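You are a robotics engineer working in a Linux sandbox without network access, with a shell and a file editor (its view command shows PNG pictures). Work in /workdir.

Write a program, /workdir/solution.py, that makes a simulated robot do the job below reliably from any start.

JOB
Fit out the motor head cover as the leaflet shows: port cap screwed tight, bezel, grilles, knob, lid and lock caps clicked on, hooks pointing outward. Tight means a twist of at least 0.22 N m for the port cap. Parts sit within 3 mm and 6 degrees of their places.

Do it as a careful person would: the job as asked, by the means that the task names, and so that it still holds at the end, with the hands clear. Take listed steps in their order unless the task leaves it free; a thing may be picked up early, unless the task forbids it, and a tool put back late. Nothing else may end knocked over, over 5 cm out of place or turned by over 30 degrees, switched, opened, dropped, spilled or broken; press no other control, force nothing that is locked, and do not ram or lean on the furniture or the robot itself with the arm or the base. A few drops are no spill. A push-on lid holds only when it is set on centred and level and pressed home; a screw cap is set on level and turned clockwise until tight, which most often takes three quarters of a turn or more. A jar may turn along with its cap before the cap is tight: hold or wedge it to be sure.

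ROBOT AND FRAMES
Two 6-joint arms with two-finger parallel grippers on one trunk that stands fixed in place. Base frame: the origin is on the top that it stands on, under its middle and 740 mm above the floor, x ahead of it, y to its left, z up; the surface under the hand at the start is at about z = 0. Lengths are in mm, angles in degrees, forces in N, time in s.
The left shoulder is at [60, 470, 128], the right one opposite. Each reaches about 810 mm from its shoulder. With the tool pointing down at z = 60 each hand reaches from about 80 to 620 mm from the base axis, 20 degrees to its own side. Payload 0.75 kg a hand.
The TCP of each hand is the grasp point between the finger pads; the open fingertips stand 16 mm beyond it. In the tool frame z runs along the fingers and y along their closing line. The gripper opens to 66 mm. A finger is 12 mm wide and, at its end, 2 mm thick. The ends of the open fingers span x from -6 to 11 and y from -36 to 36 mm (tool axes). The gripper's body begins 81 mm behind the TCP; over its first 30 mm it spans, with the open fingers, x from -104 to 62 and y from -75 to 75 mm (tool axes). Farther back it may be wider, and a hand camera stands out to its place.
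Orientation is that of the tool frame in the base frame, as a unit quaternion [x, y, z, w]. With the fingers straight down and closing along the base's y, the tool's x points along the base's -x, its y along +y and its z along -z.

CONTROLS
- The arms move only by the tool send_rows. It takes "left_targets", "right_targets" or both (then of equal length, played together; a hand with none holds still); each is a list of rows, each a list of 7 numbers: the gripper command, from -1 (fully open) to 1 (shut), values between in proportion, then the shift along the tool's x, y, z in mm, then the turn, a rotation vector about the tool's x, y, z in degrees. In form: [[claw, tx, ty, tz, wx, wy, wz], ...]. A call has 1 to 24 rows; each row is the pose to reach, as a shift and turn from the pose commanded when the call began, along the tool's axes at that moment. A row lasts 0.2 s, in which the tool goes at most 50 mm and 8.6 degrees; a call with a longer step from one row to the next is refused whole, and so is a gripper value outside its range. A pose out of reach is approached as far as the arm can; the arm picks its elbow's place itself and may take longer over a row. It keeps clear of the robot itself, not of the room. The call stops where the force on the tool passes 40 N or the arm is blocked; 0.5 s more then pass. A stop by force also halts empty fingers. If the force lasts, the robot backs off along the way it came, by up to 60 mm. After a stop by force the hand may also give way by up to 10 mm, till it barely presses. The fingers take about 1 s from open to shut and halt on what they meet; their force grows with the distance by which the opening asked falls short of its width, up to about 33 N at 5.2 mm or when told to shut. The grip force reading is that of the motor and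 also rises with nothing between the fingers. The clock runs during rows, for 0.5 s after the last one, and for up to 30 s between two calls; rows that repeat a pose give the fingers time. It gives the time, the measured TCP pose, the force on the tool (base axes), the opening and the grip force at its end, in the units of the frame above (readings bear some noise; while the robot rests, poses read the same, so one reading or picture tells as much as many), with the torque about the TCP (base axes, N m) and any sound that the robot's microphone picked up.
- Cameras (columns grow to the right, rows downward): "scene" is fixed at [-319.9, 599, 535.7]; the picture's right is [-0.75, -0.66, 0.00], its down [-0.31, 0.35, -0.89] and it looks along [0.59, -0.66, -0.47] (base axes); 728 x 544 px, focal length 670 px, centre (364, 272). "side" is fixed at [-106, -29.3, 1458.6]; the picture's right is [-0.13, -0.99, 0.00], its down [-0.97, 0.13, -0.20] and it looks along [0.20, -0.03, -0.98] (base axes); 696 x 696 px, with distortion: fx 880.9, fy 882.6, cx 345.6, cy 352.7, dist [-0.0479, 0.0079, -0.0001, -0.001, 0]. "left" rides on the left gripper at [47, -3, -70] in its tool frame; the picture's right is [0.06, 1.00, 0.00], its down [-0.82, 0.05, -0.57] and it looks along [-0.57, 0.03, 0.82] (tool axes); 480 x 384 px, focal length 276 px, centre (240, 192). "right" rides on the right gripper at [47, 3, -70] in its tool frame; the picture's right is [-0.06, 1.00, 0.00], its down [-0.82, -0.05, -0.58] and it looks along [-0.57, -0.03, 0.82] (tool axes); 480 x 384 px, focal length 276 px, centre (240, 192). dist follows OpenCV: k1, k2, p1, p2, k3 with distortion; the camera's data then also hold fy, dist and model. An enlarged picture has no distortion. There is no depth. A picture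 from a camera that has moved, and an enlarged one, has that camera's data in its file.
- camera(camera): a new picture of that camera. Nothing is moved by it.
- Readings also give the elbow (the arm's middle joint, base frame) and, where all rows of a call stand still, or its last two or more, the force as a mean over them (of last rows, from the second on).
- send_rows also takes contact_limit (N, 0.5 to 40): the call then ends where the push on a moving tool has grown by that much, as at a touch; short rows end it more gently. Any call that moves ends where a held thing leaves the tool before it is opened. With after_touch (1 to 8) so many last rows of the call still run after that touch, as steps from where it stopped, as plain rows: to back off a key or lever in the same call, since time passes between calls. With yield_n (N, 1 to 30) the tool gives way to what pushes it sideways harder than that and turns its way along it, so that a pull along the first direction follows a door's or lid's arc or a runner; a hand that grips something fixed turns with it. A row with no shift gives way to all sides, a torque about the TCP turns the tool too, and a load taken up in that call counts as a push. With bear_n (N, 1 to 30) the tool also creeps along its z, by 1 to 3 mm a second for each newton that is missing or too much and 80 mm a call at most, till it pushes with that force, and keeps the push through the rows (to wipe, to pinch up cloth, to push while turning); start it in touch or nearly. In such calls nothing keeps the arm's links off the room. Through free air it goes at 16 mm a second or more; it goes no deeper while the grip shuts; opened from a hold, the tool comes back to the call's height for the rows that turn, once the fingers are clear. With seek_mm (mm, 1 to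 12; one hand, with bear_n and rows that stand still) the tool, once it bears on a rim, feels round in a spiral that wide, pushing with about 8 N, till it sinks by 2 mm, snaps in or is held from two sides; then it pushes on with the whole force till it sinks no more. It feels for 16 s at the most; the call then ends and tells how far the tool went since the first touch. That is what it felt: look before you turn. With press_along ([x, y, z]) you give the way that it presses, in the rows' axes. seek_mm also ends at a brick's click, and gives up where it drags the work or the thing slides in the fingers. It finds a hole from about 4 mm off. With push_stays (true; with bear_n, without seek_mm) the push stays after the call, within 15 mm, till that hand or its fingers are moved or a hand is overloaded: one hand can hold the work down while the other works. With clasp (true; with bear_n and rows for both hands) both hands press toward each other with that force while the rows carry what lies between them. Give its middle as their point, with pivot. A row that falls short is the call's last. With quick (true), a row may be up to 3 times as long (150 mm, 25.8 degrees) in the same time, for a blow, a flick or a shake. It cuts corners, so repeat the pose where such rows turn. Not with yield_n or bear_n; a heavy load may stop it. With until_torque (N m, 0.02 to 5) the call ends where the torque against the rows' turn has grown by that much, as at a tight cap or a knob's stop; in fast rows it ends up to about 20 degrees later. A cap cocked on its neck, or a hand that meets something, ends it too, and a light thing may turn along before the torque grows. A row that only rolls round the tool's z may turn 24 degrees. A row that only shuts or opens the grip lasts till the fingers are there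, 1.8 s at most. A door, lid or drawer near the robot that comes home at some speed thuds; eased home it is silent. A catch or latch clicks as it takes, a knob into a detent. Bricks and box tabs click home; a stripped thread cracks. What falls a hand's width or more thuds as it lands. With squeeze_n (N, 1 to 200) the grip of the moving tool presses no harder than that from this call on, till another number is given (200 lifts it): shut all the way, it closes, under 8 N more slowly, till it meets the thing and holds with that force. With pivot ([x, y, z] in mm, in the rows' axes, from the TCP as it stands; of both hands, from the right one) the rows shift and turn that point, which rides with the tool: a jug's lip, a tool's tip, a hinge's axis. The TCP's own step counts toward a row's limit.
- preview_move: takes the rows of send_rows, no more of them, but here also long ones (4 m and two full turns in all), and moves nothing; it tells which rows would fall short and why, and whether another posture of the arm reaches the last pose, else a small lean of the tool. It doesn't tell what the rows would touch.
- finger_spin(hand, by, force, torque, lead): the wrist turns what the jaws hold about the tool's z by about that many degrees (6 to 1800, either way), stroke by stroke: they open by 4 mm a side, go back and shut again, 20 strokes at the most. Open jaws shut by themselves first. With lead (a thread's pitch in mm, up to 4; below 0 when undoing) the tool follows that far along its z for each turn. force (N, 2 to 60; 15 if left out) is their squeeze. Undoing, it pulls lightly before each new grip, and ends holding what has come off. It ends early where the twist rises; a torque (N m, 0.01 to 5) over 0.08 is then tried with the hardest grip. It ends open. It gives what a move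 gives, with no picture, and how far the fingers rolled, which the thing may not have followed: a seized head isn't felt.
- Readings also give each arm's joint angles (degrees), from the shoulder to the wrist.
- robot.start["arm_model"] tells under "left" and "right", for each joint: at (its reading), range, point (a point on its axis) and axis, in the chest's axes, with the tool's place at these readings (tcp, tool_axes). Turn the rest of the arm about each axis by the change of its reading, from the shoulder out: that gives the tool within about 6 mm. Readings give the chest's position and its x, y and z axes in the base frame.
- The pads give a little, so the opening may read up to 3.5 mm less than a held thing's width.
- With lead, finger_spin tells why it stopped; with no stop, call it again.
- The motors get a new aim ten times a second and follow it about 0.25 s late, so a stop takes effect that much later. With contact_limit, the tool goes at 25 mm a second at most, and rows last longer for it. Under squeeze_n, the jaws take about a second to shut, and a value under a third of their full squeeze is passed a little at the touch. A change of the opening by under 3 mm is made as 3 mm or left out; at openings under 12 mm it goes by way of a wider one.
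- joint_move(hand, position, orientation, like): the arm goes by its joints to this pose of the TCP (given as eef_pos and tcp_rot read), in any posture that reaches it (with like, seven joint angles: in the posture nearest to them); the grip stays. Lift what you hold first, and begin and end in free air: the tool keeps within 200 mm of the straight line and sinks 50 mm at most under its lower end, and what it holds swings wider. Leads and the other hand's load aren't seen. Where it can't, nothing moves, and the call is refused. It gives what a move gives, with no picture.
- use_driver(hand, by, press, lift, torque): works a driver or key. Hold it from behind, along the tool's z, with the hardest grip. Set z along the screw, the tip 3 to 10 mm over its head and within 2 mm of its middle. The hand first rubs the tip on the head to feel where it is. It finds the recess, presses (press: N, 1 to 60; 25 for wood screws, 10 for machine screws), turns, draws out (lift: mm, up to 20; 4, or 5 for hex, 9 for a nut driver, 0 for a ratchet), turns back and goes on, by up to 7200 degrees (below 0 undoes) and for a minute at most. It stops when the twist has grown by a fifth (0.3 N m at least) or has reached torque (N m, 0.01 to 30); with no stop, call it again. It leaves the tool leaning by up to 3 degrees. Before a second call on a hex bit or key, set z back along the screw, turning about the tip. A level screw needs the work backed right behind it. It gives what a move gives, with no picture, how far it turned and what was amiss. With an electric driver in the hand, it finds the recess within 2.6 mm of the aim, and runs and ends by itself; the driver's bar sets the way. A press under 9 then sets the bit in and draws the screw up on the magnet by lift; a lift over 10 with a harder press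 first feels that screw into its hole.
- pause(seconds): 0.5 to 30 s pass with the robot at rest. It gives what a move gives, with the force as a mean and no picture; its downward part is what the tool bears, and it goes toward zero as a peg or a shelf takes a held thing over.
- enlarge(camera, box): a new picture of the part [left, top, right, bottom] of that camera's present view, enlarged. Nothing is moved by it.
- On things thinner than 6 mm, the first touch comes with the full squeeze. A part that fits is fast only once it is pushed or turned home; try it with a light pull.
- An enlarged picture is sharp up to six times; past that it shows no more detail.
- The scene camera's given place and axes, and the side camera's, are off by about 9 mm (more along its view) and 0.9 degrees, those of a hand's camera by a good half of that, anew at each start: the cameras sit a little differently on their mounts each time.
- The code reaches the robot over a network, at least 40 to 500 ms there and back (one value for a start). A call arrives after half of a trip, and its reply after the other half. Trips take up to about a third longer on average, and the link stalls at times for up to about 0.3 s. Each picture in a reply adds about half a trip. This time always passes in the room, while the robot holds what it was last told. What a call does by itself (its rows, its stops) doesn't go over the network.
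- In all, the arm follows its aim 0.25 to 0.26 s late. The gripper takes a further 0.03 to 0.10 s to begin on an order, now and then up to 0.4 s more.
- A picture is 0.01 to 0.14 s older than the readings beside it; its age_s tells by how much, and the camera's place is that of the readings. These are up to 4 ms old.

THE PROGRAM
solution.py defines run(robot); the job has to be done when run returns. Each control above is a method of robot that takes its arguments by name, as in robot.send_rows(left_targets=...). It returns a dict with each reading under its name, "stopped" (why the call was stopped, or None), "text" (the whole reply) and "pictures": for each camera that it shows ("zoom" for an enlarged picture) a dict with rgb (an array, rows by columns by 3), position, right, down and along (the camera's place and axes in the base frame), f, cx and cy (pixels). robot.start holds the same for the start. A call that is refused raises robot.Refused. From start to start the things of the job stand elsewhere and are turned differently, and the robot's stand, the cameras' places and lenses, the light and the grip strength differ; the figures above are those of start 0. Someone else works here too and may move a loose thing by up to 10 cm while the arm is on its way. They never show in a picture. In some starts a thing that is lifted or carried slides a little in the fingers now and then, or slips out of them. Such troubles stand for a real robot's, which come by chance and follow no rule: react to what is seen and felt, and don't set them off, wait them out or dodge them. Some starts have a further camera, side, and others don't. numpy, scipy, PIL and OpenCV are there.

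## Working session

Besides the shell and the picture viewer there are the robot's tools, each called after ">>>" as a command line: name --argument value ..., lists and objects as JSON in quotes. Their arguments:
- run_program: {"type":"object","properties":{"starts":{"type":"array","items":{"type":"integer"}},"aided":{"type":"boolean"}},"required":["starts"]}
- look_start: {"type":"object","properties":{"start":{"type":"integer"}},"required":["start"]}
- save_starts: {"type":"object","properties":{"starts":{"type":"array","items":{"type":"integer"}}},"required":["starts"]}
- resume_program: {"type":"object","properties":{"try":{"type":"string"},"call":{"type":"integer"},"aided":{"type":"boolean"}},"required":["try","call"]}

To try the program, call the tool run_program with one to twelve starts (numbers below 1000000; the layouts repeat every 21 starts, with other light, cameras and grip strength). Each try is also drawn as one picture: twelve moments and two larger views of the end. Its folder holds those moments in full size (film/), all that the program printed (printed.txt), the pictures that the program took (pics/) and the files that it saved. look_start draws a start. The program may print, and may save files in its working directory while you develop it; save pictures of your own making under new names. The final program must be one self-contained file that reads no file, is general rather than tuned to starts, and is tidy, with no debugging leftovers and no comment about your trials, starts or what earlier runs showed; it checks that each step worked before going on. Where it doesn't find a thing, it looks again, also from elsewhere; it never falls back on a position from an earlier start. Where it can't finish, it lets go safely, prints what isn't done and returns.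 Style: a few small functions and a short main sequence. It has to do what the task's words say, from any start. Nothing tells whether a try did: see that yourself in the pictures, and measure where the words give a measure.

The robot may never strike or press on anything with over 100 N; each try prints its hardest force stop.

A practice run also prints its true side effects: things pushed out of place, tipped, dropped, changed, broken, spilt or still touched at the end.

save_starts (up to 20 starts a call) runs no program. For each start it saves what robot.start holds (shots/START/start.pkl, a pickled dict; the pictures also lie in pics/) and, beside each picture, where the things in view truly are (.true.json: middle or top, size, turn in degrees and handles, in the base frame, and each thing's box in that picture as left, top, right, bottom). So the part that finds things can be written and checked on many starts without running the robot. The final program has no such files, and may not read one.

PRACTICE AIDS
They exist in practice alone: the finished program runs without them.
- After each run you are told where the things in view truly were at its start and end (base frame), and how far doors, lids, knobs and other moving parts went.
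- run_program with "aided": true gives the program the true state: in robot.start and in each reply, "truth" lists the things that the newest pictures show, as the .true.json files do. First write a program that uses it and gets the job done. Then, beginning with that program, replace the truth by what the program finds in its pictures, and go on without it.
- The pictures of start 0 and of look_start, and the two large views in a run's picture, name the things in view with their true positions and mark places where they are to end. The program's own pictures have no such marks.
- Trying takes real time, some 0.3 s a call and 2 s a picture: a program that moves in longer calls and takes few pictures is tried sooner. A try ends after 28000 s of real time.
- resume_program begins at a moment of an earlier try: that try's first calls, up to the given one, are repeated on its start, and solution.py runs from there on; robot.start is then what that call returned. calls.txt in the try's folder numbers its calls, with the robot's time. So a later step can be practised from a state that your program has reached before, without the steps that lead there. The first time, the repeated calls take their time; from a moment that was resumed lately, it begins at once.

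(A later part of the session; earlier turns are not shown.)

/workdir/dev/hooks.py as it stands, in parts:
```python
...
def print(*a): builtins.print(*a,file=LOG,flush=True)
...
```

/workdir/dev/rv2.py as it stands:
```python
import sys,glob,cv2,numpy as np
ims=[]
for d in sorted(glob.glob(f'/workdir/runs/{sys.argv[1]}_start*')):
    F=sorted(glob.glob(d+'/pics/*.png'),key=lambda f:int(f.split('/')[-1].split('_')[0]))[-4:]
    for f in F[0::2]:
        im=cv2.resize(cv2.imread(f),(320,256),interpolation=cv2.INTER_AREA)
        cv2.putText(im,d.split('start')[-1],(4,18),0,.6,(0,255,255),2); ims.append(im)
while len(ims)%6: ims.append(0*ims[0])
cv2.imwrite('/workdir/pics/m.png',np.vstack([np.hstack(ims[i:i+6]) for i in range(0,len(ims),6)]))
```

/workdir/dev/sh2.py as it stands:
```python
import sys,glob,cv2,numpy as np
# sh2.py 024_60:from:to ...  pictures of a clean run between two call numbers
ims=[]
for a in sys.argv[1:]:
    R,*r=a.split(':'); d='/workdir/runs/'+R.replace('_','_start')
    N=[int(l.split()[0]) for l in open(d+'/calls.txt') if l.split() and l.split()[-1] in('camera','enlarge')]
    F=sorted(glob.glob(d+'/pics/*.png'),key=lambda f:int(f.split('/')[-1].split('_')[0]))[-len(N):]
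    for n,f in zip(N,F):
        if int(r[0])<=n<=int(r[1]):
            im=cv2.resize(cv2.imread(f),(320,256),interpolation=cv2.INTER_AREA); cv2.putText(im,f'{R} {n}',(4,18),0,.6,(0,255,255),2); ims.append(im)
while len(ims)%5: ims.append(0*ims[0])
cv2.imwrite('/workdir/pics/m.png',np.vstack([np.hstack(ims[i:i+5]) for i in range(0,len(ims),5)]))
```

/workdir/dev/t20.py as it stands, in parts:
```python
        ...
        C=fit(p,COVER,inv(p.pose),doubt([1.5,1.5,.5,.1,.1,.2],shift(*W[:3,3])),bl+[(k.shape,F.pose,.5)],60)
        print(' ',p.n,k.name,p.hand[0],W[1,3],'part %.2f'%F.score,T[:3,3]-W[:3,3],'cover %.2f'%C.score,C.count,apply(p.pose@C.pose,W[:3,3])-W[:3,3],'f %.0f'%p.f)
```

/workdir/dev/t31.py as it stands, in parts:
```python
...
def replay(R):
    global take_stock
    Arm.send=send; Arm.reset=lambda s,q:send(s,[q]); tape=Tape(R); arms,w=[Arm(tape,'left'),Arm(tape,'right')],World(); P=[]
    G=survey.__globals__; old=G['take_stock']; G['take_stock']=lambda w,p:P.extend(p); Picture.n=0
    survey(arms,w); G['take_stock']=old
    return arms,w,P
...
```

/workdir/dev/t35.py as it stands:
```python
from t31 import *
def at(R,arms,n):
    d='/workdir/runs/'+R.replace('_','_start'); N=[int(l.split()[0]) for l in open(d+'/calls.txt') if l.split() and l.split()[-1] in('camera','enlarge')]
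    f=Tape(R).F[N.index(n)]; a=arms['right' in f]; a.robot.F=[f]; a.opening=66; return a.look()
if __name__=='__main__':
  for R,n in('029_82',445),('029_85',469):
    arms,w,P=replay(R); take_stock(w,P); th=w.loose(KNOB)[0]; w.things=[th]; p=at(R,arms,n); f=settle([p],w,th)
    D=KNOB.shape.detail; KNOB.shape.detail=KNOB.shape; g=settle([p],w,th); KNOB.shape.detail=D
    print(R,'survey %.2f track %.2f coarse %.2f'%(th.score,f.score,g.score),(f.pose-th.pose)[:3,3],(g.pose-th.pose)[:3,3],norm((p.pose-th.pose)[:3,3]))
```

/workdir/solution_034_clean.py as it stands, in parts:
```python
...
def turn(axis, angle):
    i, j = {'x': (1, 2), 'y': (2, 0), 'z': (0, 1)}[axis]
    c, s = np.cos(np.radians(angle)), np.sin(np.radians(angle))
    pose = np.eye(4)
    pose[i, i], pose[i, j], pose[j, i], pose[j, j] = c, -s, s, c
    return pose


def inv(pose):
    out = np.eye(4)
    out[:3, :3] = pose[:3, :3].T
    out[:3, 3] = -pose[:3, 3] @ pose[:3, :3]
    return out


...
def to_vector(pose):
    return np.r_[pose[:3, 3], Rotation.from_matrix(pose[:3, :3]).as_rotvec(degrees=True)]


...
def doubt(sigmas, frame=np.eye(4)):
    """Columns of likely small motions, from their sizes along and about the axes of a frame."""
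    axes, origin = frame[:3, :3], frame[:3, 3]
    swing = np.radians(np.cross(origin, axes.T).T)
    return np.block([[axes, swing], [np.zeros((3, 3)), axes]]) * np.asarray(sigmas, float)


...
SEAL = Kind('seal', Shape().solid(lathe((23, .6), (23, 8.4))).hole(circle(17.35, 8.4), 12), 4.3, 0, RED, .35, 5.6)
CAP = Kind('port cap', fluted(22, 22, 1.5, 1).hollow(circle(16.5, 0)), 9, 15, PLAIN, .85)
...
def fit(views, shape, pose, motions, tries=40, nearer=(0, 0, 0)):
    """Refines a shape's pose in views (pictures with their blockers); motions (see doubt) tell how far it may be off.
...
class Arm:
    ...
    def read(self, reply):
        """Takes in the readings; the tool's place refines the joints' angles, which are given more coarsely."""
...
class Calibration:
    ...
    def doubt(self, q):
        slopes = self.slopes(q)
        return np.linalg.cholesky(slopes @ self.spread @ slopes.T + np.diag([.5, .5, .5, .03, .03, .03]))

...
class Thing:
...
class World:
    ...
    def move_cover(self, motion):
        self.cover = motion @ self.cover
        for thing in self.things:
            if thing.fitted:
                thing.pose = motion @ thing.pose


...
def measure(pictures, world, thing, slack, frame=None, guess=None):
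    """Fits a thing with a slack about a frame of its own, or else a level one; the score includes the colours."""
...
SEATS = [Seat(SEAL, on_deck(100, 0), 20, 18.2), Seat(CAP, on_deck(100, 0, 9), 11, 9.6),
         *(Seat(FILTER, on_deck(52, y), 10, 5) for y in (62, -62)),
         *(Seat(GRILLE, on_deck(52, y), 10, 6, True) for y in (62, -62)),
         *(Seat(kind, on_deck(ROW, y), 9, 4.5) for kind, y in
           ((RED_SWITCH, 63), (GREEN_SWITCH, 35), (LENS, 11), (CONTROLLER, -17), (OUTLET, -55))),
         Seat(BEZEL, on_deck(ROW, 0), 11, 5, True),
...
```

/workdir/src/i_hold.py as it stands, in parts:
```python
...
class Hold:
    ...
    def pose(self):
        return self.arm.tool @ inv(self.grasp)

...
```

>>> run_program --starts '[89,90,91,92,93,94,96,98,100,102,103,107]'

```text
start 89: the program ran to its end; ended at 938 s after 625 calls; force stops 0; side effects: none; picture: runs/034_start89/film.png
truly, at the start (base frame, mm): red rocker switch middle [179.0, 195.0, 14.0], turned -115.0 degrees; green rocker switch middle [99.0, 90.0, 14.0], turned -100.0 degrees; pilot lens middle [305.0, 195.0, 12.0], turned -74.0 degrees; speed controller middle [125.0, 209.0, 16.0], turned -91.0 degrees; tool outlet middle [149.0, 265.0, 15.0], turned -108.0 degrees; port seal middle [230.0, -455.0, 5.0], turned -71.0 degrees; cover handle middle [524.0, 196.0, 30.0], turned -88.0 degrees; exhaust filter middle [248.0, -251.0, 10.0], turned -111.0 degrees; cord hook middle [456.0, -242.0, 21.0], turned 92.0 degrees; exhaust filter middle [115.0, -256.0, 10.0], turned -53.0 degrees; cord hook middle [383.0, -424.0, 21.0], turned -95.0 degrees; switch bezel middle [458.0, 240.0, 11.0], turned -93.0 degrees; speed knob middle [218.0, 252.0, 8.0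], turned -84.0 degrees; outlet lid middle [382.0, 238.0, 7.0], turned -70.0 degrees; port cap middle [398.0, -495.0, 11.0], turned -75.0 degrees; exhaust grille middle [325.0, -290.0, 12.0], turned -87.0 degrees
truly, at the end (base frame, mm): red rocker switch middle [268.0, 13.0, 70.0], turned -91.0 degrees; green rocker switch middle [268.0, -15.0, 70.0], turned -90.0 degrees; pilot lens middle [268.0, -39.0, 68.0], turned -121.0 degrees; speed controller middle [267.0, -67.0, 72.0], turned -90.0 degrees; tool outlet middle [267.0, -105.0, 71.0], turned -90.0 degrees; port seal middle [439.0, -51.0, 60.0], turned 143.0 degrees; cover handle middle [340.0, -50.0, 86.0], turned -90.0 degrees; exhaust filter middle [392.0, 11.0, 66.0], turned -90.0 degrees; cord hook middle [341.0, 76.0, 77.0], turned 90.0 degrees; exhaust filter middle [391.0, -113.0, 66.0], turned -90.0 degrees; cord hook middle [338.0, -177.0, 77.0], turned -90.0 degrees; switch bezel middle [268.0, -50.0, 67.0], turned -91.0 degrees; speed knob middle [267.0, -67.0, 86.0], turned -91.0 degrees; outlet lid middle [267.0, -105.0, 84.0], turned -108.0 degrees; port cap middle [440.0, -51.0, 76.0], turned -37.0 degrees; exhaust grille middle [392.0, 11.0, 68.0], turned -90.0 degrees
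All parts are fitted.

start 90: the program ran to its end; ended at 1131 s after 654 calls; force stops 0; side effects: none; picture: runs/034_start90/film.png
truly, at the start (base frame, mm): red rocker switch middle [100.0, 76.0, 14.0], turned -86.0 degrees; green rocker switch middle [185.0, 223.0, 14.0], turned -116.0 degrees; pilot lens middle [315.0, 205.0, 12.0], turned -86.0 degrees; speed controller middle [214.0, 275.0, 16.0], turned -97.0 degrees; tool outlet middle [123.0, 227.0, 15.0], turned -113.0 degrees; port seal middle [228.0, -468.0, 5.0], turned -85.0 degrees; cover handle middle [488.0, 252.0, 30.0], turned -77.0 degrees; exhaust filter middle [194.0, -255.0, 10.0], turned -89.0 degrees; cord hook middle [475.0, -277.0, 21.0], turned 83.0 degrees; exhaust filter middle [173.0, -344.0, 10.0], turned -117.0 degrees; cord hook middle [514.0, -377.0, 21.0], turned -64.0 degrees; switch bezel middle [374.0, 263.0, 11.0], turned -83.0 degrees; speed knob middle [282.0, 247.0, 8.0], turned -98.0 degrees; outlet lid middle [185.0, 160.0, 7.0], turned -51.0 degrees; port cap middle [383.0, -438.0, 11.0], turned -63.0 degrees; exhaust grille middle [324.0, -294.0, 12.0], turned -95.0 degrees
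truly, at the end (base frame, mm): red rocker switch middle [267.0, 12.0, 70.0], turned -91.0 degrees; green rocker switch middle [267.0, -16.0, 70.0], turned -91.0 degrees; pilot lens middle [267.0, -40.0, 68.0], turned -130.0 degrees; speed controller middle [266.0, -68.0, 72.0], turned -91.0 degrees; tool outlet middle [265.0, -106.0, 71.0], turned -91.0 degrees; port seal middle [438.0, -54.0, 60.0], turned 104.0 degrees; cover handle middle [338.0, -52.0, 86.0], turned -91.0 degrees; exhaust filter middle [391.0, 9.0, 66.0], turned -91.0 degrees; cord hook middle [341.0, 74.0, 77.0], turned 89.0 degrees; exhaust filter middle [389.0, -115.0, 66.0], turned -90.0 degrees; cord hook middle [337.0, -179.0, 77.0], turned -91.0 degrees; switch bezel middle [266.0, -51.0, 67.0], turned -91.0 degrees; speed knob middle [266.0, -68.0, 86.0], turned -136.0 degrees; outlet lid middle [265.0, -106.0, 84.0], turned -74.0 degrees; port cap middle [438.0, -54.0, 76.0], turned -23.0 degrees; exhaust grille middle [391.0, 9.0, 68.0], turned -91.0 degrees
All parts are fitted.

start 91: the program ran to its end; ended at 1120 s after 641 calls; force stops 0; side effects: none; picture: runs/034_start91/film.png
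truly, at the start (base frame, mm): red rocker switch middle [122.0, 126.0, 14.0], turned -87.0 degrees; green rocker switch middle [247.0, 276.0, 14.0], turned -89.0 degrees; pilot lens middle [394.0, 126.0, 12.0], turned -94.0 degrees; speed controller middle [163.0, 228.0, 16.0], turned -61.0 degrees; tool outlet middle [118.0, 308.0, 15.0], turned -112.0 degrees; port seal middle [263.0, -464.0, 5.0], turned -60.0 degrees; cover handle middle [479.0, 239.0, 30.0], turned -92.0 degrees; exhaust filter middle [98.0, -173.0, 10.0], turned -68.0 degrees; cord hook middle [447.0, -302.0, 21.0], turned 93.0 degrees; exhaust filter middle [183.0, -342.0, 10.0], turned -100.0 degrees; cord hook middle [389.0, -435.0, 21.0], turned -58.0 degrees; switch bezel middle [398.0, 285.0, 11.0], turned -78.0 degrees; speed knob middle [283.0, 215.0, 8.0], turned -84.0 degrees; outlet lid middle [221.0, 178.0, 7.0], turned -108.0 degrees; port cap middle [497.0, -440.0, 11.0], turned -97.0 degrees; exhaust grille middle [327.0, -268.0, 12.0], turned -76.0 degrees
truly, at the end (base frame, mm): red rocker switch middle [268.0, 12.0, 70.0], turned -91.0 degrees; green rocker switch middle [267.0, -16.0, 70.0], turned -91.0 degrees; pilot lens middle [267.0, -41.0, 68.0], turned -148.0 degrees; speed controller middle [266.0, -68.0, 72.0], turned -91.0 degrees; tool outlet middle [265.0, -106.0, 71.0], turned -91.0 degrees; port seal middle [438.0, -54.0, 60.0], turned 18.0 degrees; cover handle middle [338.0, -52.0, 86.0], turned -91.0 degrees; exhaust filter middle [391.0, 9.0, 66.0], turned -91.0 degrees; cord hook middle [340.0, 74.0, 77.0], turned 89.0 degrees; exhaust filter middle [389.0, -115.0, 66.0], turned -91.0 degrees; cord hook middle [336.0, -179.0, 77.0], turned -91.0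 degrees; switch bezel middle [266.0, -51.0, 67.0], turned -91.0 degrees; speed knob middle [266.0, -68.0, 86.0], turned -106.0 degrees; outlet lid middle [265.0, -106.0, 84.0], turned -124.0 degrees; port cap middle [438.0, -54.0, 76.0], turned -68.0 degrees; exhaust grille middle [391.0, 9.0, 68.0], turned -91.0 degrees
All parts are fitted.

start 92: the program ran to its end; ended at 1148 s after 650 calls; force stops 0; side effects: none; picture: runs/034_start92/film.png
truly, at the start (base frame, mm): red rocker switch middle [365.0, 166.0, 14.0], turned -74.0 degrees; green rocker switch middle [196.0, 241.0, 14.0], turned -116.0 degrees; pilot lens middle [305.0, 199.0, 12.0], turned -86.0 degrees; speed controller middle [91.0, 174.0, 16.0], turned -99.0 degrees; tool outlet middle [132.0, 242.0, 15.0], turned -84.0 degrees; port seal middle [221.0, -422.0, 5.0], turned -81.0 degrees; cover handle middle [439.0, 260.0, 30.0], turned -86.0 degrees; exhaust filter middle [152.0, -272.0, 10.0], turned -99.0 degrees; cord hook middle [479.0, -249.0, 21.0], turned 78.0 degrees; exhaust filter middle [233.0, -247.0, 10.0], turned -98.0 degrees; cord hook middle [487.0, -408.0, 21.0], turned -121.0 degrees; switch bezel middle [375.0, 278.0, 11.0], turned -94.0 degrees; speed knob middle [250.0, 215.0, 8.0], turned -128.0 degrees; outlet lid middle [215.0, 324.0, 7.0], turned -122.0 degrees; port cap middle [385.0, -480.0, 11.0], turned -64.0 degrees; exhaust grille middle [332.0, -294.0, 12.0], turned -96.0 degrees
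truly, at the end (base frame, mm): red rocker switch middle [268.0, 12.0, 70.0], turned -90.0 degrees; green rocker switch middle [268.0, -16.0, 70.0], turned -91.0 degrees; pilot lens middle [267.0, -39.0, 68.0], turned -130.0 degrees; speed controller middle [267.0, -67.0, 72.0], turned -90.0 degrees; tool outlet middle [267.0, -105.0, 71.0], turned -91.0 degrees; port seal middle [439.0, -52.0, 60.0], turned 105.0 degrees; cover handle middle [339.0, -51.0, 86.0], turned -90.0 degrees; exhaust filter middle [390.0, -113.0, 66.0], turned -90.0 degrees; cord hook middle [340.0, 76.0, 77.0], turned 90.0 degrees; exhaust filter middle [392.0, 11.0, 66.0], turned -91.0 degrees; cord hook middle [338.0, -178.0, 77.0], turned -90.0 degrees; switch bezel middle [267.0, -50.0, 67.0], turned -91.0 degrees; speed knob middle [267.0, -67.0, 86.0], turned -150.0 degrees; outlet lid middle [267.0, -105.0, 84.0], turned -177.0 degrees; port cap middle [439.0, -52.0, 76.0], turned -21.0 degrees; exhaust grille middle [392.0, 11.0, 68.0], turned -91.0 degrees
All parts are fitted.

start 93: the program ran to its end; ended at 1070 s after 627 calls; force stops 0; side effects: none; picture: runs/034_start93/film.png
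truly, at the start (base frame, mm): red rocker switch middle [155.0, 81.0, 14.0], turned -54.0 degrees; green rocker switch middle [94.0, 80.0, 14.0], turned -128.0 degrees; pilot lens middle [258.0, 121.0, 12.0], turned -121.0 degrees; speed controller middle [118.0, 170.0, 16.0], turned -94.0 degrees; tool outlet middle [283.0, 319.0, 15.0], turned -122.0 degrees; port seal middle [221.0, -517.0, 5.0], turned -59.0 degrees; cover handle middle [585.0, 160.0, 30.0], turned -83.0 degrees; exhaust filter middle [176.0, -314.0, 10.0], turned -87.0 degrees; cord hook middle [459.0, -370.0, 21.0], turned 120.0 degrees; exhaust filter middle [99.0, -313.0, 10.0], turned -108.0 degrees; cord hook middle [405.0, -477.0, 21.0], turned -107.0 degrees; switch bezel middle [451.0, 204.0, 11.0], turned -80.0 degrees; speed knob middle [342.0, 136.0, 8.0], turned -66.0 degrees; outlet lid middle [225.0, 169.0, 7.0], turned -77.0 degrees; port cap middle [494.0, -523.0, 11.0], turned -71.0 degrees; exhaust grille middle [337.0, -355.0, 12.0], turned -92.0 degrees
truly, at the end (base frame, mm): red rocker switch middle [267.0, -38.0, 70.0], turned -91.0 degrees; green rocker switch middle [267.0, -66.0, 70.0], turned -90.0 degrees; pilot lens middle [267.0, -90.0, 68.0], turned -155.0 degrees; speed controller middle [267.0, -118.0, 72.0], turned -91.0 degrees; tool outlet middle [266.0, -156.0, 71.0], turned -91.0 degrees; port seal middle [439.0, -103.0, 60.0], turned 118.0 degrees; cover handle middle [338.0, -102.0, 86.0], turned -91.0 degrees; exhaust filter middle [392.0, -40.0, 66.0], turned -91.0 degrees; cord hook middle [340.0, 25.0, 77.0], turned 89.0 degrees; exhaust filter middle [390.0, -164.0, 66.0], turned -90.0 degrees; cord hook middle [337.0, -228.0, 77.0], turned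 -91.0 degrees; switch bezel middle [267.0, -101.0, 67.0], turned -91.0 degrees; speed knob middle [267.0, -118.0, 86.0], turned -91.0 degrees; outlet lid middle [266.0, -156.0, 84.0], turned -104.0 degrees; port cap middle [439.0, -103.0, 76.0], turned -21.0 degrees; exhaust grille middle [391.0, -40.0, 68.0], turned -91.0 degrees
All parts are fitted.

start 94: the program ran to its end; ended at 1042 s after 620 calls; force stops 0; side effects: none; picture: runs/034_start94/film.png
truly, at the start (base frame, mm): red rocker switch middle [172.0, 131.0, 14.0], turned -70.0 degrees; green rocker switch middle [249.0, 180.0, 14.0], turned -101.0 degrees; pilot lens middle [257.0, 126.0, 12.0], turned -79.0 degrees; speed controller middle [237.0, 271.0, 16.0], turned -109.0 degrees; tool outlet middle [128.0, 228.0, 15.0], turned -116.0 degrees; port seal middle [118.0, -331.0, 5.0], turned -90.0 degrees; cover handle middle [484.0, 289.0, 30.0], turned -70.0 degrees; exhaust filter middle [198.0, -246.0, 10.0], turned -87.0 degrees; cord hook middle [456.0, -243.0, 21.0], turned 126.0 degrees; exhaust filter middle [274.0, -340.0, 10.0], turned -106.0 degrees; cord hook middle [527.0, -394.0, 21.0], turned -91.0 degrees; switch bezel middle [385.0, 231.0, 11.0], turned -102.0 degrees; speed knob middle [301.0, 256.0, 8.0], turned -56.0 degrees; outlet lid middle [263.0, 335.0, 7.0], turned -102.0 degrees; port cap middle [410.0, -493.0, 11.0], turned -65.0 degrees; exhaust grille middle [322.0, -254.0, 12.0], turned -77.0 degrees
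truly, at the end (base frame, mm): red rocker switch middle [268.0, 12.0, 70.0], turned -91.0 degrees; green rocker switch middle [267.0, -16.0, 70.0], turned -91.0 degrees; pilot lens middle [267.0, -40.0, 68.0], turned -108.0 degrees; speed controller middle [266.0, -68.0, 72.0], turned -91.0 degrees; tool outlet middle [266.0, -107.0, 71.0], turned -91.0 degrees; port seal middle [439.0, -54.0, 60.0], turned 44.0 degrees; cover handle middle [338.0, -52.0, 86.0], turned -91.0 degrees; exhaust filter middle [392.0, 8.0, 66.0], turned -91.0 degrees; cord hook middle [341.0, 74.0, 77.0], turned 89.0 degrees; exhaust filter middle [389.0, -116.0, 66.0], turned -91.0 degrees; cord hook middle [336.0, -179.0, 77.0], turned -91.0 degrees; switch bezel middle [267.0, -51.0, 67.0], turned -91.0 degrees; speed knob middle [266.0, -68.0, 86.0], turned -76.0 degrees; outlet lid middle [266.0, -107.0, 84.0], turned -133.0 degrees; port cap middle [439.0, -54.0, 76.0], turned -23.0 degrees; exhaust grille middle [392.0, 8.0, 68.0], turned -91.0 degrees
All parts are fitted.

start 96: the program ran to its end; ended at 969 s after 612 calls; force stops 0; side effects: none; picture: runs/034_start96/film.png
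truly, at the start (base frame, mm): red rocker switch middle [110.0, 193.0, 14.0], turned -113.0 degrees; green rocker switch middle [159.0, 235.0, 14.0], turned -65.0 degrees; pilot lens middle [234.0, 216.0, 12.0], turned -55.0 degrees; speed controller middle [160.0, 325.0, 16.0], turned -94.0 degrees; tool outlet middle [70.0, 272.0, 15.0], turned -77.0 degrees; port seal middle [273.0, -452.0, 5.0], turned -111.0 degrees; cover handle middle [440.0, 284.0, 30.0], turned -95.0 degrees; exhaust filter middle [59.0, -138.0, 10.0], turned -100.0 degrees; cord hook middle [389.0, -267.0, 21.0], turned 68.0 degrees; exhaust filter middle [57.0, -237.0, 10.0], turned -59.0 degrees; cord hook middle [535.0, -232.0, 21.0], turned -121.0 degrees; switch bezel middle [355.0, 289.0, 11.0], turned -73.0 degrees; speed knob middle [168.0, 183.0, 8.0], turned -68.0 degrees; outlet lid middle [217.0, 390.0, 7.0], turned -113.0 degrees; port cap middle [360.0, -390.0, 11.0], turned -104.0 degrees; exhaust grille middle [274.0, -223.0, 12.0], turned -93.0 degrees
truly, at the end (base frame, mm): red rocker switch middle [218.0, 63.0, 70.0], turned -90.0 degrees; green rocker switch middle [218.0, 35.0, 70.0], turned -90.0 degrees; pilot lens middle [218.0, 11.0, 68.0], turned -94.0 degrees; speed controller middle [219.0, -18.0, 72.0], turned -90.0 degrees; tool outlet middle [219.0, -56.0, 71.0], turned -90.0 degrees; port seal middle [391.0, 0.0, 60.0], turned -27.0 degrees; cover handle middle [290.0, 0.0, 86.0], turned -90.0 degrees; exhaust filter middle [342.0, 62.0, 66.0], turned -90.0 degrees; cord hook middle [290.0, 126.0, 77.0], turned 90.0 degrees; exhaust filter middle [342.0, -62.0, 66.0], turned -90.0 degrees; cord hook middle [290.0, -127.0, 77.0], turned -90.0 degrees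; switch bezel middle [219.0, 0.0, 67.0], turned -89.0 degrees; speed knob middle [219.0, -18.0, 86.0], turned -74.0 degrees; outlet lid middle [219.0, -56.0, 84.0], turned -86.0 degrees; port cap middle [391.0, 0.0, 76.0], turned -65.0 degrees; exhaust grille middle [343.0, 62.0, 68.0], turned -90.0 degrees
All parts are fitted.

start 98: the program ran to its end; ended at 1106 s after 671 calls; force stops 0; side effects: none; picture: runs/034_start98/film.png
truly, at the start (base frame, mm): red rocker switch middle [91.0, 42.0, 14.0], turned -80.0 degrees; green rocker switch middle [143.0, 194.0, 14.0], turned -99.0 degrees; pilot lens middle [179.0, 113.0, 12.0], turned -98.0 degrees; speed controller middle [123.0, 113.0, 16.0], turned -112.0 degrees; tool outlet middle [191.0, 312.0, 15.0], turned -63.0 degrees; port seal middle [258.0, -554.0, 5.0], turned -105.0 degrees; cover handle middle [428.0, 202.0, 30.0], turned -90.0 degrees; exhaust filter middle [136.0, -317.0, 10.0], turned -65.0 degrees; cord hook middle [408.0, -324.0, 21.0], turned 97.0 degrees; exhaust filter middle [190.0, -421.0, 10.0], turned -88.0 degrees; cord hook middle [386.0, -439.0, 21.0], turned -62.0 degrees; switch bezel middle [336.0, 184.0, 11.0], turned -91.0 degrees; speed knob middle [195.0, 178.0, 8.0], turned -65.0 degrees; outlet lid middle [267.0, 230.0, 7.0], turned -83.0 degrees; port cap middle [373.0, -529.0, 11.0], turned -109.0 degrees; exhaust grille middle [261.0, -352.0, 12.0], turned -87.0 degrees
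truly, at the end (base frame, mm): red rocker switch middle [217.0, -38.0, 70.0], turned -91.0 degrees; green rocker switch middle [217.0, -65.0, 70.0], turned -90.0 degrees; pilot lens middle [216.0, -90.0, 68.0], turned -95.0 degrees; speed controller middle [217.0, -118.0, 72.0], turned -90.0 degrees; tool outlet middle [216.0, -155.0, 71.0], turned -90.0 degrees; port seal middle [388.0, -102.0, 60.0], turned -38.0 degrees; cover handle middle [288.0, -101.0, 86.0], turned -91.0 degrees; exhaust filter middle [341.0, -39.0, 66.0], turned -90.0 degrees; cord hook middle [288.0, -227.0, 77.0], turned -90.0 degrees; exhaust filter middle [340.0, -163.0, 66.0], turned -91.0 degrees; cord hook middle [289.0, 26.0, 77.0], turned 90.0 degrees; switch bezel middle [216.0, -100.0, 67.0], turned -90.0 degrees; speed knob middle [217.0, -118.0, 86.0], turned -75.0 degrees; outlet lid middle [216.0, -155.0, 84.0], turned -123.0 degrees; port cap middle [388.0, -102.0, 76.0], turned -53.0 degrees; exhaust grille middle [341.0, -39.0, 68.0], turned -90.0 degrees
All parts are fitted.

start 100: the program ran to its end; ended at 1095 s after 645 calls; force stops 0; side effects: none; picture: runs/034_start100/film.png
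truly, at the start (base frame, mm): red rocker switch middle [239.0, 179.0, 14.0], turned -84.0 degrees; green rocker switch middle [226.0, 229.0, 14.0], turned -104.0 degrees; pilot lens middle [252.0, 127.0, 12.0], turned -79.0 degrees; speed controller middle [136.0, 276.0, 16.0], turned -100.0 degrees; tool outlet middle [160.0, 212.0, 15.0], turned -74.0 degrees; port seal middle [115.0, -346.0, 5.0], turned -76.0 degrees; cover handle middle [446.0, 250.0, 30.0], turned -98.0 degrees; exhaust filter middle [160.0, -261.0, 10.0], turned -104.0 degrees; cord hook middle [447.0, -240.0, 21.0], turned 90.0 degrees; exhaust filter middle [237.0, -304.0, 10.0], turned -121.0 degrees; cord hook middle [437.0, -370.0, 21.0], turned -79.0 degrees; switch bezel middle [371.0, 237.0, 11.0], turned -87.0 degrees; speed knob middle [295.0, 232.0, 8.0], turned -76.0 degrees; outlet lid middle [282.0, 296.0, 7.0], turned -90.0 degrees; port cap middle [388.0, -444.0, 11.0], turned -93.0 degrees; exhaust grille middle [325.0, -285.0, 12.0], turned -88.0 degrees
truly, at the end (base frame, mm): red rocker switch middle [266.0, 13.0, 70.0], turned -90.0 degrees; green rocker switch middle [266.0, -15.0, 70.0], turned -90.0 degrees; pilot lens middle [266.0, -39.0, 68.0], turned -108.0 degrees; speed controller middle [266.0, -68.0, 72.0], turned -90.0 degrees; tool outlet middle [266.0, -105.0, 71.0], turned -90.0 degrees; port seal middle [438.0, -51.0, 60.0], turned 133.0 degrees; cover handle middle [338.0, -50.0, 86.0], turned -90.0 degrees; exhaust filter middle [390.0, 11.0, 66.0], turned -90.0 degrees; cord hook middle [339.0, 76.0, 77.0], turned 90.0 degrees; exhaust filter middle [390.0, -113.0, 66.0], turned -90.0 degrees; cord hook middle [337.0, -177.0, 77.0], turned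 -91.0 degrees; switch bezel middle [266.0, -50.0, 67.0], turned -89.0 degrees; speed knob middle [266.0, -68.0, 86.0], turned -105.0 degrees; outlet lid middle [266.0, -105.0, 84.0], turned -131.0 degrees; port cap middle [438.0, -51.0, 76.0], turned -51.0 degrees; exhaust grille middle [390.0, 11.0, 68.0], turned -90.0 degrees
All parts are fitted.

start 102: the program ran to its end; ended at 1164 s after 721 calls; force stops 0; side effects: none; picture: runs/034_start102/film.png
truly, at the start (base frame, mm): red rocker switch middle [207.0, 225.0, 14.0], turned -89.0 degrees; green rocker switch middle [111.0, 278.0, 14.0], turned -79.0 degrees; pilot lens middle [315.0, 261.0, 12.0], turned -53.0 degrees; speed controller middle [117.0, 333.0, 16.0], turned -83.0 degrees; tool outlet middle [317.0, 493.0, 15.0], turned -102.0 degrees; port seal middle [136.0, -357.0, 5.0], turned -71.0 degrees; cover handle middle [459.0, 312.0, 30.0], turned -75.0 degrees; exhaust filter middle [156.0, -172.0, 10.0], turned -101.0 degrees; cord hook middle [450.0, -196.0, 21.0], turned 119.0 degrees; exhaust filter middle [201.0, -264.0, 10.0], turned -109.0 degrees; cord hook middle [517.0, -250.0, 21.0], turned -77.0 degrees; switch bezel middle [375.0, 310.0, 11.0], turned -85.0 degrees; speed knob middle [208.0, 325.0, 8.0], turned -92.0 degrees; outlet lid middle [241.0, 378.0, 7.0], turned -81.0 degrees; port cap middle [326.0, -334.0, 11.0], turned -90.0 degrees; exhaust grille middle [304.0, -153.0, 12.0], turned -78.0 degrees
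truly, at the end (base frame, mm): red rocker switch middle [266.0, 115.0, 70.0], turned -90.0 degrees; green rocker switch middle [266.0, 87.0, 70.0], turned -89.0 degrees; pilot lens middle [266.0, 63.0, 68.0], turned -103.0 degrees; speed controller middle [267.0, 34.0, 72.0], turned -89.0 degrees; tool outlet middle [268.0, -3.0, 71.0], turned -89.0 degrees; port seal middle [439.0, 54.0, 60.0], turned -19.0 degrees; cover handle middle [338.0, 53.0, 86.0], turned -89.0 degrees; exhaust filter middle [390.0, 115.0, 66.0], turned -89.0 degrees; cord hook middle [337.0, 179.0, 77.0], turned 91.0 degrees; exhaust filter middle [392.0, -9.0, 66.0], turned -89.0 degrees; cord hook middle [340.0, -74.0, 77.0], turned -89.0 degrees; switch bezel middle [267.0, 51.0, 67.0], turned -89.0 degrees; speed knob middle [267.0, 34.0, 86.0], turned -104.0 degrees; outlet lid middle [268.0, -3.0, 84.0], turned -104.0 degrees; port cap middle [439.0, 54.0, 76.0], turned 9.0 degrees; exhaust grille middle [390.0, 115.0, 68.0], turned -89.0 degrees
All parts are fitted.

start 103: the program ran to its end; ended at 1084 s after 621 calls; force stops 0; side effects: none; picture: runs/034_start103/film.png
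truly, at the start (base frame, mm): red rocker switch middle [67.0, 80.0, 14.0], turned -74.0 degrees; green rocker switch middle [162.0, 185.0, 14.0], turned -117.0 degrees; pilot lens middle [224.0, 165.0, 12.0], turned -103.0 degrees; speed controller middle [152.0, 300.0, 16.0], turned -88.0 degrees; tool outlet middle [52.0, 256.0, 15.0], turned -95.0 degrees; port seal middle [267.0, -515.0, 5.0], turned -74.0 degrees; cover handle middle [454.0, 278.0, 30.0], turned -61.0 degrees; exhaust filter middle [192.0, -275.0, 10.0], turned -79.0 degrees; cord hook middle [385.0, -265.0, 21.0], turned 85.0 degrees; exhaust filter middle [166.0, -378.0, 10.0], turned -70.0 degrees; cord hook middle [464.0, -325.0, 21.0], turned -115.0 degrees; switch bezel middle [341.0, 265.0, 11.0], turned -80.0 degrees; speed knob middle [140.0, 137.0, 8.0], turned -105.0 degrees; outlet lid middle [248.0, 296.0, 7.0], turned -110.0 degrees; port cap middle [398.0, -484.0, 11.0], turned -60.0 degrees; exhaust grille middle [271.0, -291.0, 12.0], turned -85.0 degrees
truly, at the end (base frame, mm): red rocker switch middle [218.0, 12.0, 70.0], turned -91.0 degrees; green rocker switch middle [217.0, -16.0, 70.0], turned -90.0 degrees; pilot lens middle [217.0, -40.0, 68.0], turned -136.0 degrees; speed controller middle [218.0, -68.0, 72.0], turned -90.0 degrees; tool outlet middle [217.0, -106.0, 71.0], turned -90.0 degrees; port seal middle [389.0, -52.0, 60.0], turned -8.0 degrees; cover handle middle [290.0, -52.0, 86.0], turned -90.0 degrees; exhaust filter middle [342.0, 11.0, 66.0], turned -90.0 degrees; cord hook middle [291.0, 76.0, 77.0], turned 90.0 degrees; exhaust filter middle [341.0, -114.0, 66.0], turned -91.0 degrees; cord hook middle [289.0, -178.0, 77.0], turned -90.0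 degrees; switch bezel middle [217.0, -51.0, 67.0], turned -91.0 degrees; speed knob middle [218.0, -68.0, 86.0], turned -105.0 degrees; outlet lid middle [217.0, -106.0, 84.0], turned -146.0 degrees; port cap middle [389.0, -52.0, 76.0], turned -21.0 degrees; exhaust grille middle [342.0, 10.0, 68.0], turned -91.0 degrees
All parts are fitted.

start 107: the program ran to its end; ended at 885 s after 591 calls; force stops 0; side effects: none; picture: runs/034_start107/film.png
truly, at the start (base frame, mm): red rocker switch middle [119.0, 150.0, 14.0], turned -120.0 degrees; green rocker switch middle [29.0, 141.0, 14.0], turned -91.0 degrees; pilot lens middle [184.0, 129.0, 12.0], turned -61.0 degrees; speed controller middle [37.0, 189.0, 16.0], turned -72.0 degrees; tool outlet middle [33.0, 269.0, 15.0], turned -81.0 degrees; port seal middle [10.0, -332.0, 5.0], turned -126.0 degrees; cover handle middle [362.0, 227.0, 30.0], turned -82.0 degrees; exhaust filter middle [37.0, -146.0, 10.0], turned -103.0 degrees; cord hook middle [452.0, -176.0, 21.0], turned 66.0 degrees; exhaust filter middle [93.0, -323.0, 10.0], turned -123.0 degrees; cord hook middle [345.0, -280.0, 21.0], turned -119.0 degrees; switch bezel middle [282.0, 254.0, 11.0], turned -87.0 degrees; speed knob middle [101.0, 239.0, 8.0], turned -118.0 degrees; outlet lid middle [198.0, 314.0, 7.0], turned -96.0 degrees; port cap middle [269.0, -484.0, 11.0], turned -62.0 degrees; exhaust grille middle [222.0, -283.0, 12.0], turned -85.0 degrees
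truly, at the end (base frame, mm): red rocker switch middle [166.0, 13.0, 70.0], turned -90.0 degrees; green rocker switch middle [166.0, -15.0, 70.0], turned -90.0 degrees; pilot lens middle [166.0, -39.0, 68.0], turned -76.0 degrees; speed controller middle [166.0, -67.0, 72.0], turned -90.0 degrees; tool outlet middle [166.0, -104.0, 71.0], turned -90.0 degrees; port seal middle [338.0, -50.0, 60.0], turned -106.0 degrees; cover handle middle [239.0, -49.0, 86.0], turned -90.0 degrees; exhaust filter middle [291.0, 12.0, 66.0], turned -90.0 degrees; cord hook middle [239.0, 77.0, 77.0], turned 90.0 degrees; exhaust filter middle [290.0, -112.0, 66.0], turned -90.0 degrees; cord hook middle [238.0, -177.0, 77.0], turned -90.0 degrees; switch bezel middle [166.0, -50.0, 67.0], turned -90.0 degrees; speed knob middle [166.0, -67.0, 86.0], turned -105.0 degrees; outlet lid middle [166.0, -104.0, 84.0], turned -122.0 degrees; port cap middle [338.0, -50.0, 76.0], turned 10.0 degrees; exhaust grille middle [291.0, 12.0, 68.0], turned -90.0 degrees
All parts are fitted.
```

```bash
cd /workdir && cmp solution.py solution_034_clean.py && python3 dev/rv2.py 034 && python3 - <<'E'
import glob,re,ast
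for d in sorted(glob.glob('runs/034_start*')):
    L=[l.split() for l in open(d+'/calls.txt') if l.strip()]
    s=''.join({'camera':'c','enlarge':'e','send_rows':'s','joint_move':'J'}.get(l[3],'?') for l in L)
    print(d[14:],'J',[i+1 for i,c in enumerate(s) if c=='J'][2:],'looks',[(m.start()+1,m.end()) for m in re.finditer('(s{1,2}c){4,}',s) if m.end()>110 and m.end()<len(s)-4], 'pics',s.count('c')+s.count('e'))
S=open('solution.py').read(); T=ast.parse(S)
print('unused',[n.name for n in ast.walk(T) if isinstance(n,(ast.FunctionDef,ast.ClassDef)) and len(re.findall(r'\b'+n.name+r'\b',S))<2])
print('suspicious',re.findall(r'\bopen\(|truth|pickle|note\(|TODO|debug',S)); print(S[:900])
E
```

```text
100 J [] looks [(238, 261)] pics 181
102 J [98, 104, 528] looks [(531, 541)] pics 193
103 J [423] looks [(425, 438)] pics 177
107 J [] looks [] pics 166
89 J [] looks [] pics 172
90 J [] looks [] pics 174
91 J [] looks [] pics 174
92 J [] looks [(210, 234)] pics 186
93 J [] looks [] pics 174
94 J [] looks [] pics 170
96 J [] looks [] pics 170
98 J [] looks [(209, 218), (273, 295)] pics 195
unused ['__post_init__']
suspicious []
"""Fits out the motor head cover with two soft arms, guided by their hand cameras.

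Poses are 4 x 4 matrices, lengths mm, angles degrees.  The world's frame lies on the bench under the middle of the
cover, with x toward the port; a part's frame lies in the middle of its foot, with the world's axes when it is fitted.
"""
import contextlib
import functools
import itertools
import re
from dataclasses import dataclass, field

import cv2
import numpy as np
from scipy.spatial import ConvexHull
from scipy.spatial.transform import Rotation

norm = np.linalg.norm


# ---------------------------------------------------------------- poses

def shift(x=0., y=0., z=0.):
    pose = np.eye(4)
    pose[:3, 3] = x, y, z
    return pose


def turn(axis, angle):
    i, j = {'x': (1, 2), 'y': (2, 0), 'z': (0, 1)}[axis]
    c, s = np.cos(np.radians(angle)), np.sin(np.radians(angle))
    pose = np.eye(4)
    
```

View /workdir/pics/m.png

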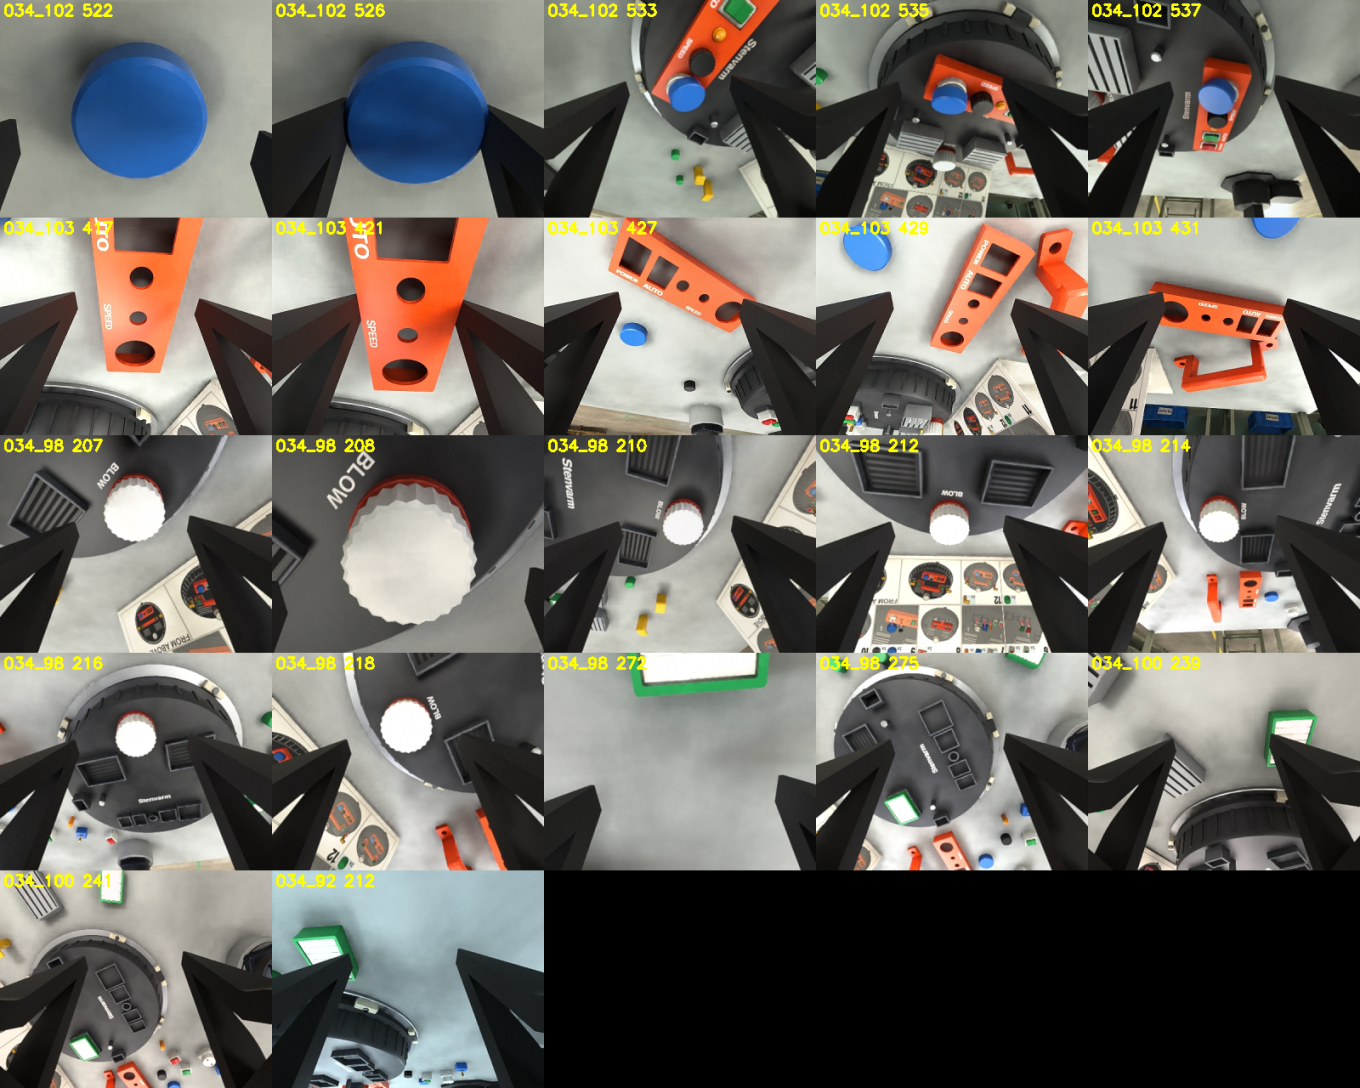

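```bash
cd /workdir && python3 dev/sh2.py 034_102:521:537 034_103:416:432 034_98:203:219 034_98:272:275 034_100:238:241 034_92:210:213 && python3 -c "
import cv2;i=cv2.imread('pics/m.png');cv2.imwrite('pics/m.png',cv2.resize(i,None,fx=.85,fy=.85,interpolation=cv2.INTER_AREA));print(i.shape)"
```

```text
(1280, 1600, 3)
```

View /workdir/pics/m.png

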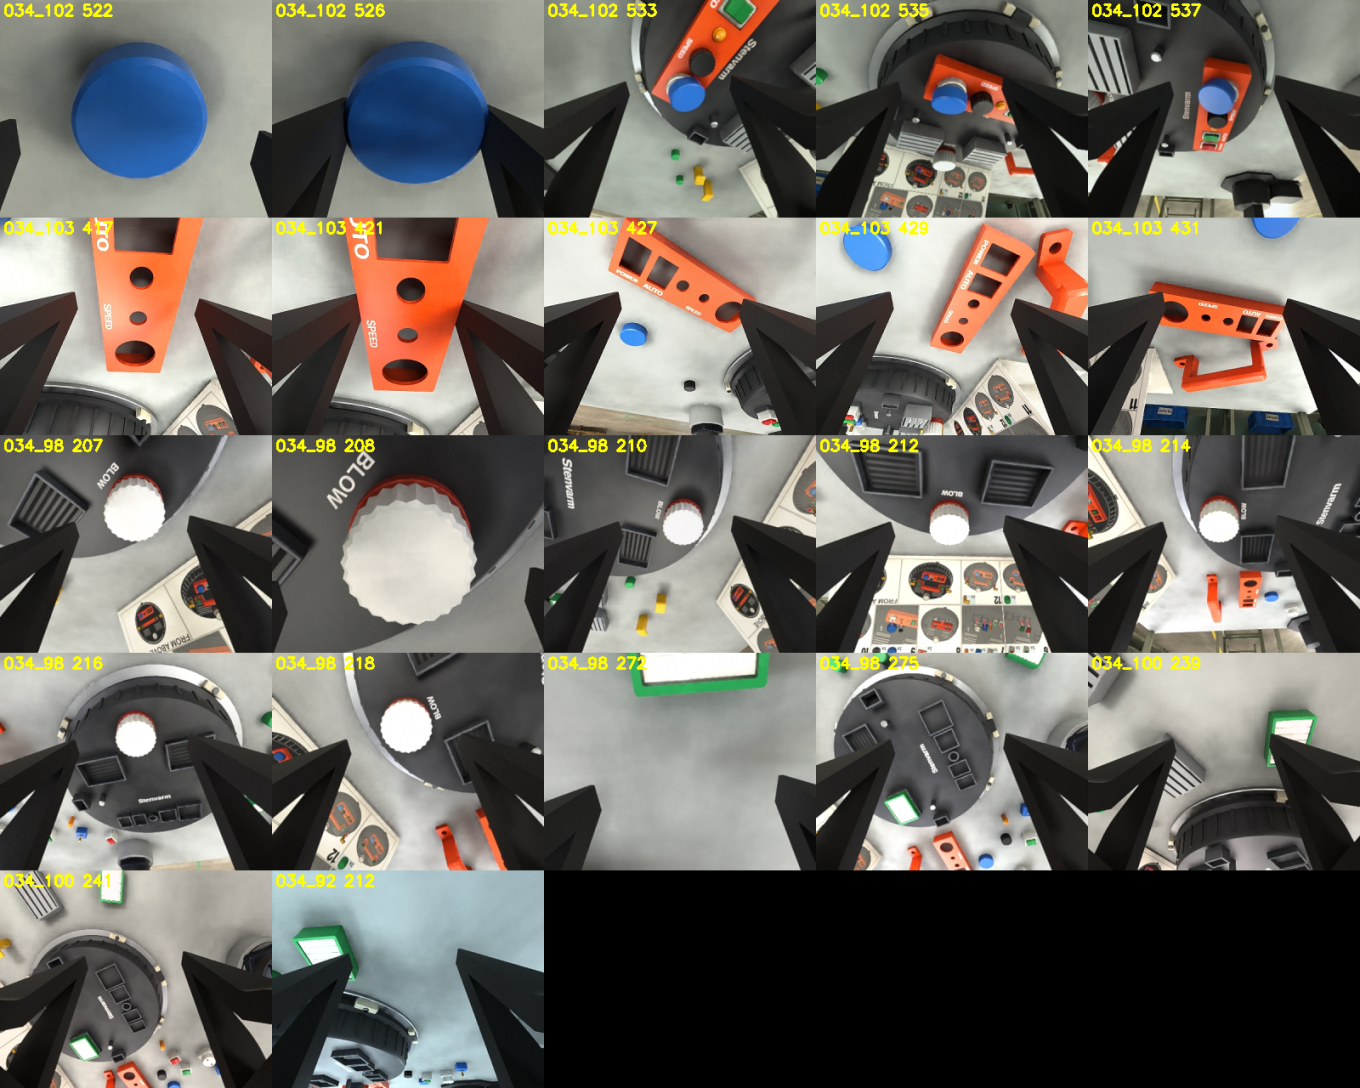

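```bash
cd /workdir && grep -h -B1 "SEAT port cap" runs/02[23567]_*/log.txt | grep fits | awk '{print ($2>$3?$2:$3)}' | sort -n | awk '{a[NR]=$1} END{print NR, a[1],a[2],a[3],a[4],a[5],a[int(NR/2)],a[NR]}'; cd dev && export PYTHONPATH=.:$PYTHONPATH && cat > t36.py <<'E'
from t35 import *
R='034_98'; arms,w,P=replay(R); w.things=[Thing(SEAL,SEATS[0].pose,SEATS[0]),Thing(CAP,SEATS[1].pose)]; th=w.things[1]
L=[l.split() for l in open('/workdir/runs/034_start98/calls.txt')]; print([(int(l[0]),l[3][0]) for l in L[218:256] if l[3]!='send_rows'])
for l,m in zip(L[200:256],L[201:]):
    if (l[3],m[3])==('camera','enlarge'):
        p=at(R,arms,int(l[0])); f=fit([(p,[p.fingers])],w,np.eye(4),doubt([1.5,1.5,0,0,0,.7])); w.move_cover(f.pose); th.pose=w.cover@SEATS[1].pose; p=at(R,arms,int(m[0]))
        print(m[0],'cover %.2f'%f.score,to_vector(w.cover)[[0,1,5]])
        for sl in([1,1,1,.7,.7,6],[2,2,4,5,5,6]):
            F=[measure([p],w,th,sl,guess=th.pose@turn('z',y)) for y in(0,3,6,9,12)]; print('  ',*['%.2f'%g.score for g in F],to_vector(inv(th.pose)@max(F,key=lambda g:g.score).pose))
E
timeout 300 python3 t36.py
```

```text
42 0.50 0.50 0.51 0.52 0.52 0.59 0.70
[(220, 'e'), (224, 'e'), (230, 'c'), (231, 'e'), (233, 'c'), (235, 'e'), (239, 'e'), (241, 'e'), (242, 'c'), (251, 'e'), (253, 'c'), (255, 'e')]Traceback (most recent call last):
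  File "/workdir/dev/t36.py", line 6, in <module>
    p=at(R,arms,int(l[0])); f=fit([(p,[p.fingers])],w,np.eye(4),doubt([1.5,1.5,0,0,0,.7])); w.move_cover(f.pose); th.pose=w.cover@SEATS[1].pose; p=at(R,arms,int(m[0]))
                                                                                                                                                   ~~^^^^^^^^^^^^^^^^^^
  File "/workdir/dev/t35.py", line 4, in at
    f=Tape(R).F[N.index(n)]; a=arms['right' in f]; a.robot.F=[f]; a.opening=66; return a.look()
                                                                                       ~~~~~~^^
  File "<string>", line 685, in look
  File "<string>", line 563, in call
  File "/workdir/dev/t31.py", line 11, in camera
    assert camera in f,(f,camera)
           ^^^^^^^^^^^
AssertionError: ('/workdir/runs/034_start98/pics/241_zoom.png', 'left')
```

```bash
cd /workdir/dev && export PYTHONPATH=.:$PYTHONPATH && sed -i "s/assert camera in f,(f,camera)/assert camera in f or 'zoom' in f/" t31.py && sed -i "s/a=arms\['right' in f\]/a=arms['right' in [g for g in Tape(R).F[:N.index(n)+1] if 'zoom' not in g][-1]]/" t35.py && timeout 300 python3 t36.py
```

```text
[(220, 'e'), (224, 'e'), (230, 'c'), (231, 'e'), (233, 'c'), (235, 'e'), (239, 'e'), (241, 'e'), (242, 'c'), (251, 'e'), (253, 'c'), (255, 'e')]
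208 cover 0.36 [-0.75 -0.15 -0.05]
   0.53 0.55 0.55 0.55 0.55 [-0.22 -0.15 -0.11  0.22  0.15  7.63]
   0.28 0.55 0.55 0.55 0.55 [-0.2  -0.17 -0.17  0.24  0.15  7.62]
231 cover 0.32 [-0.49 -1.01  0.43]
   0.59 0.59 0.59 0.59 0.59 [-0.81 -0.94 -0.04 -0.01  0.07  6.97]
   0.20 0.25 0.59 0.59 0.59 [-0.83 -0.96  0.07 -0.01  0.08  6.97]
```

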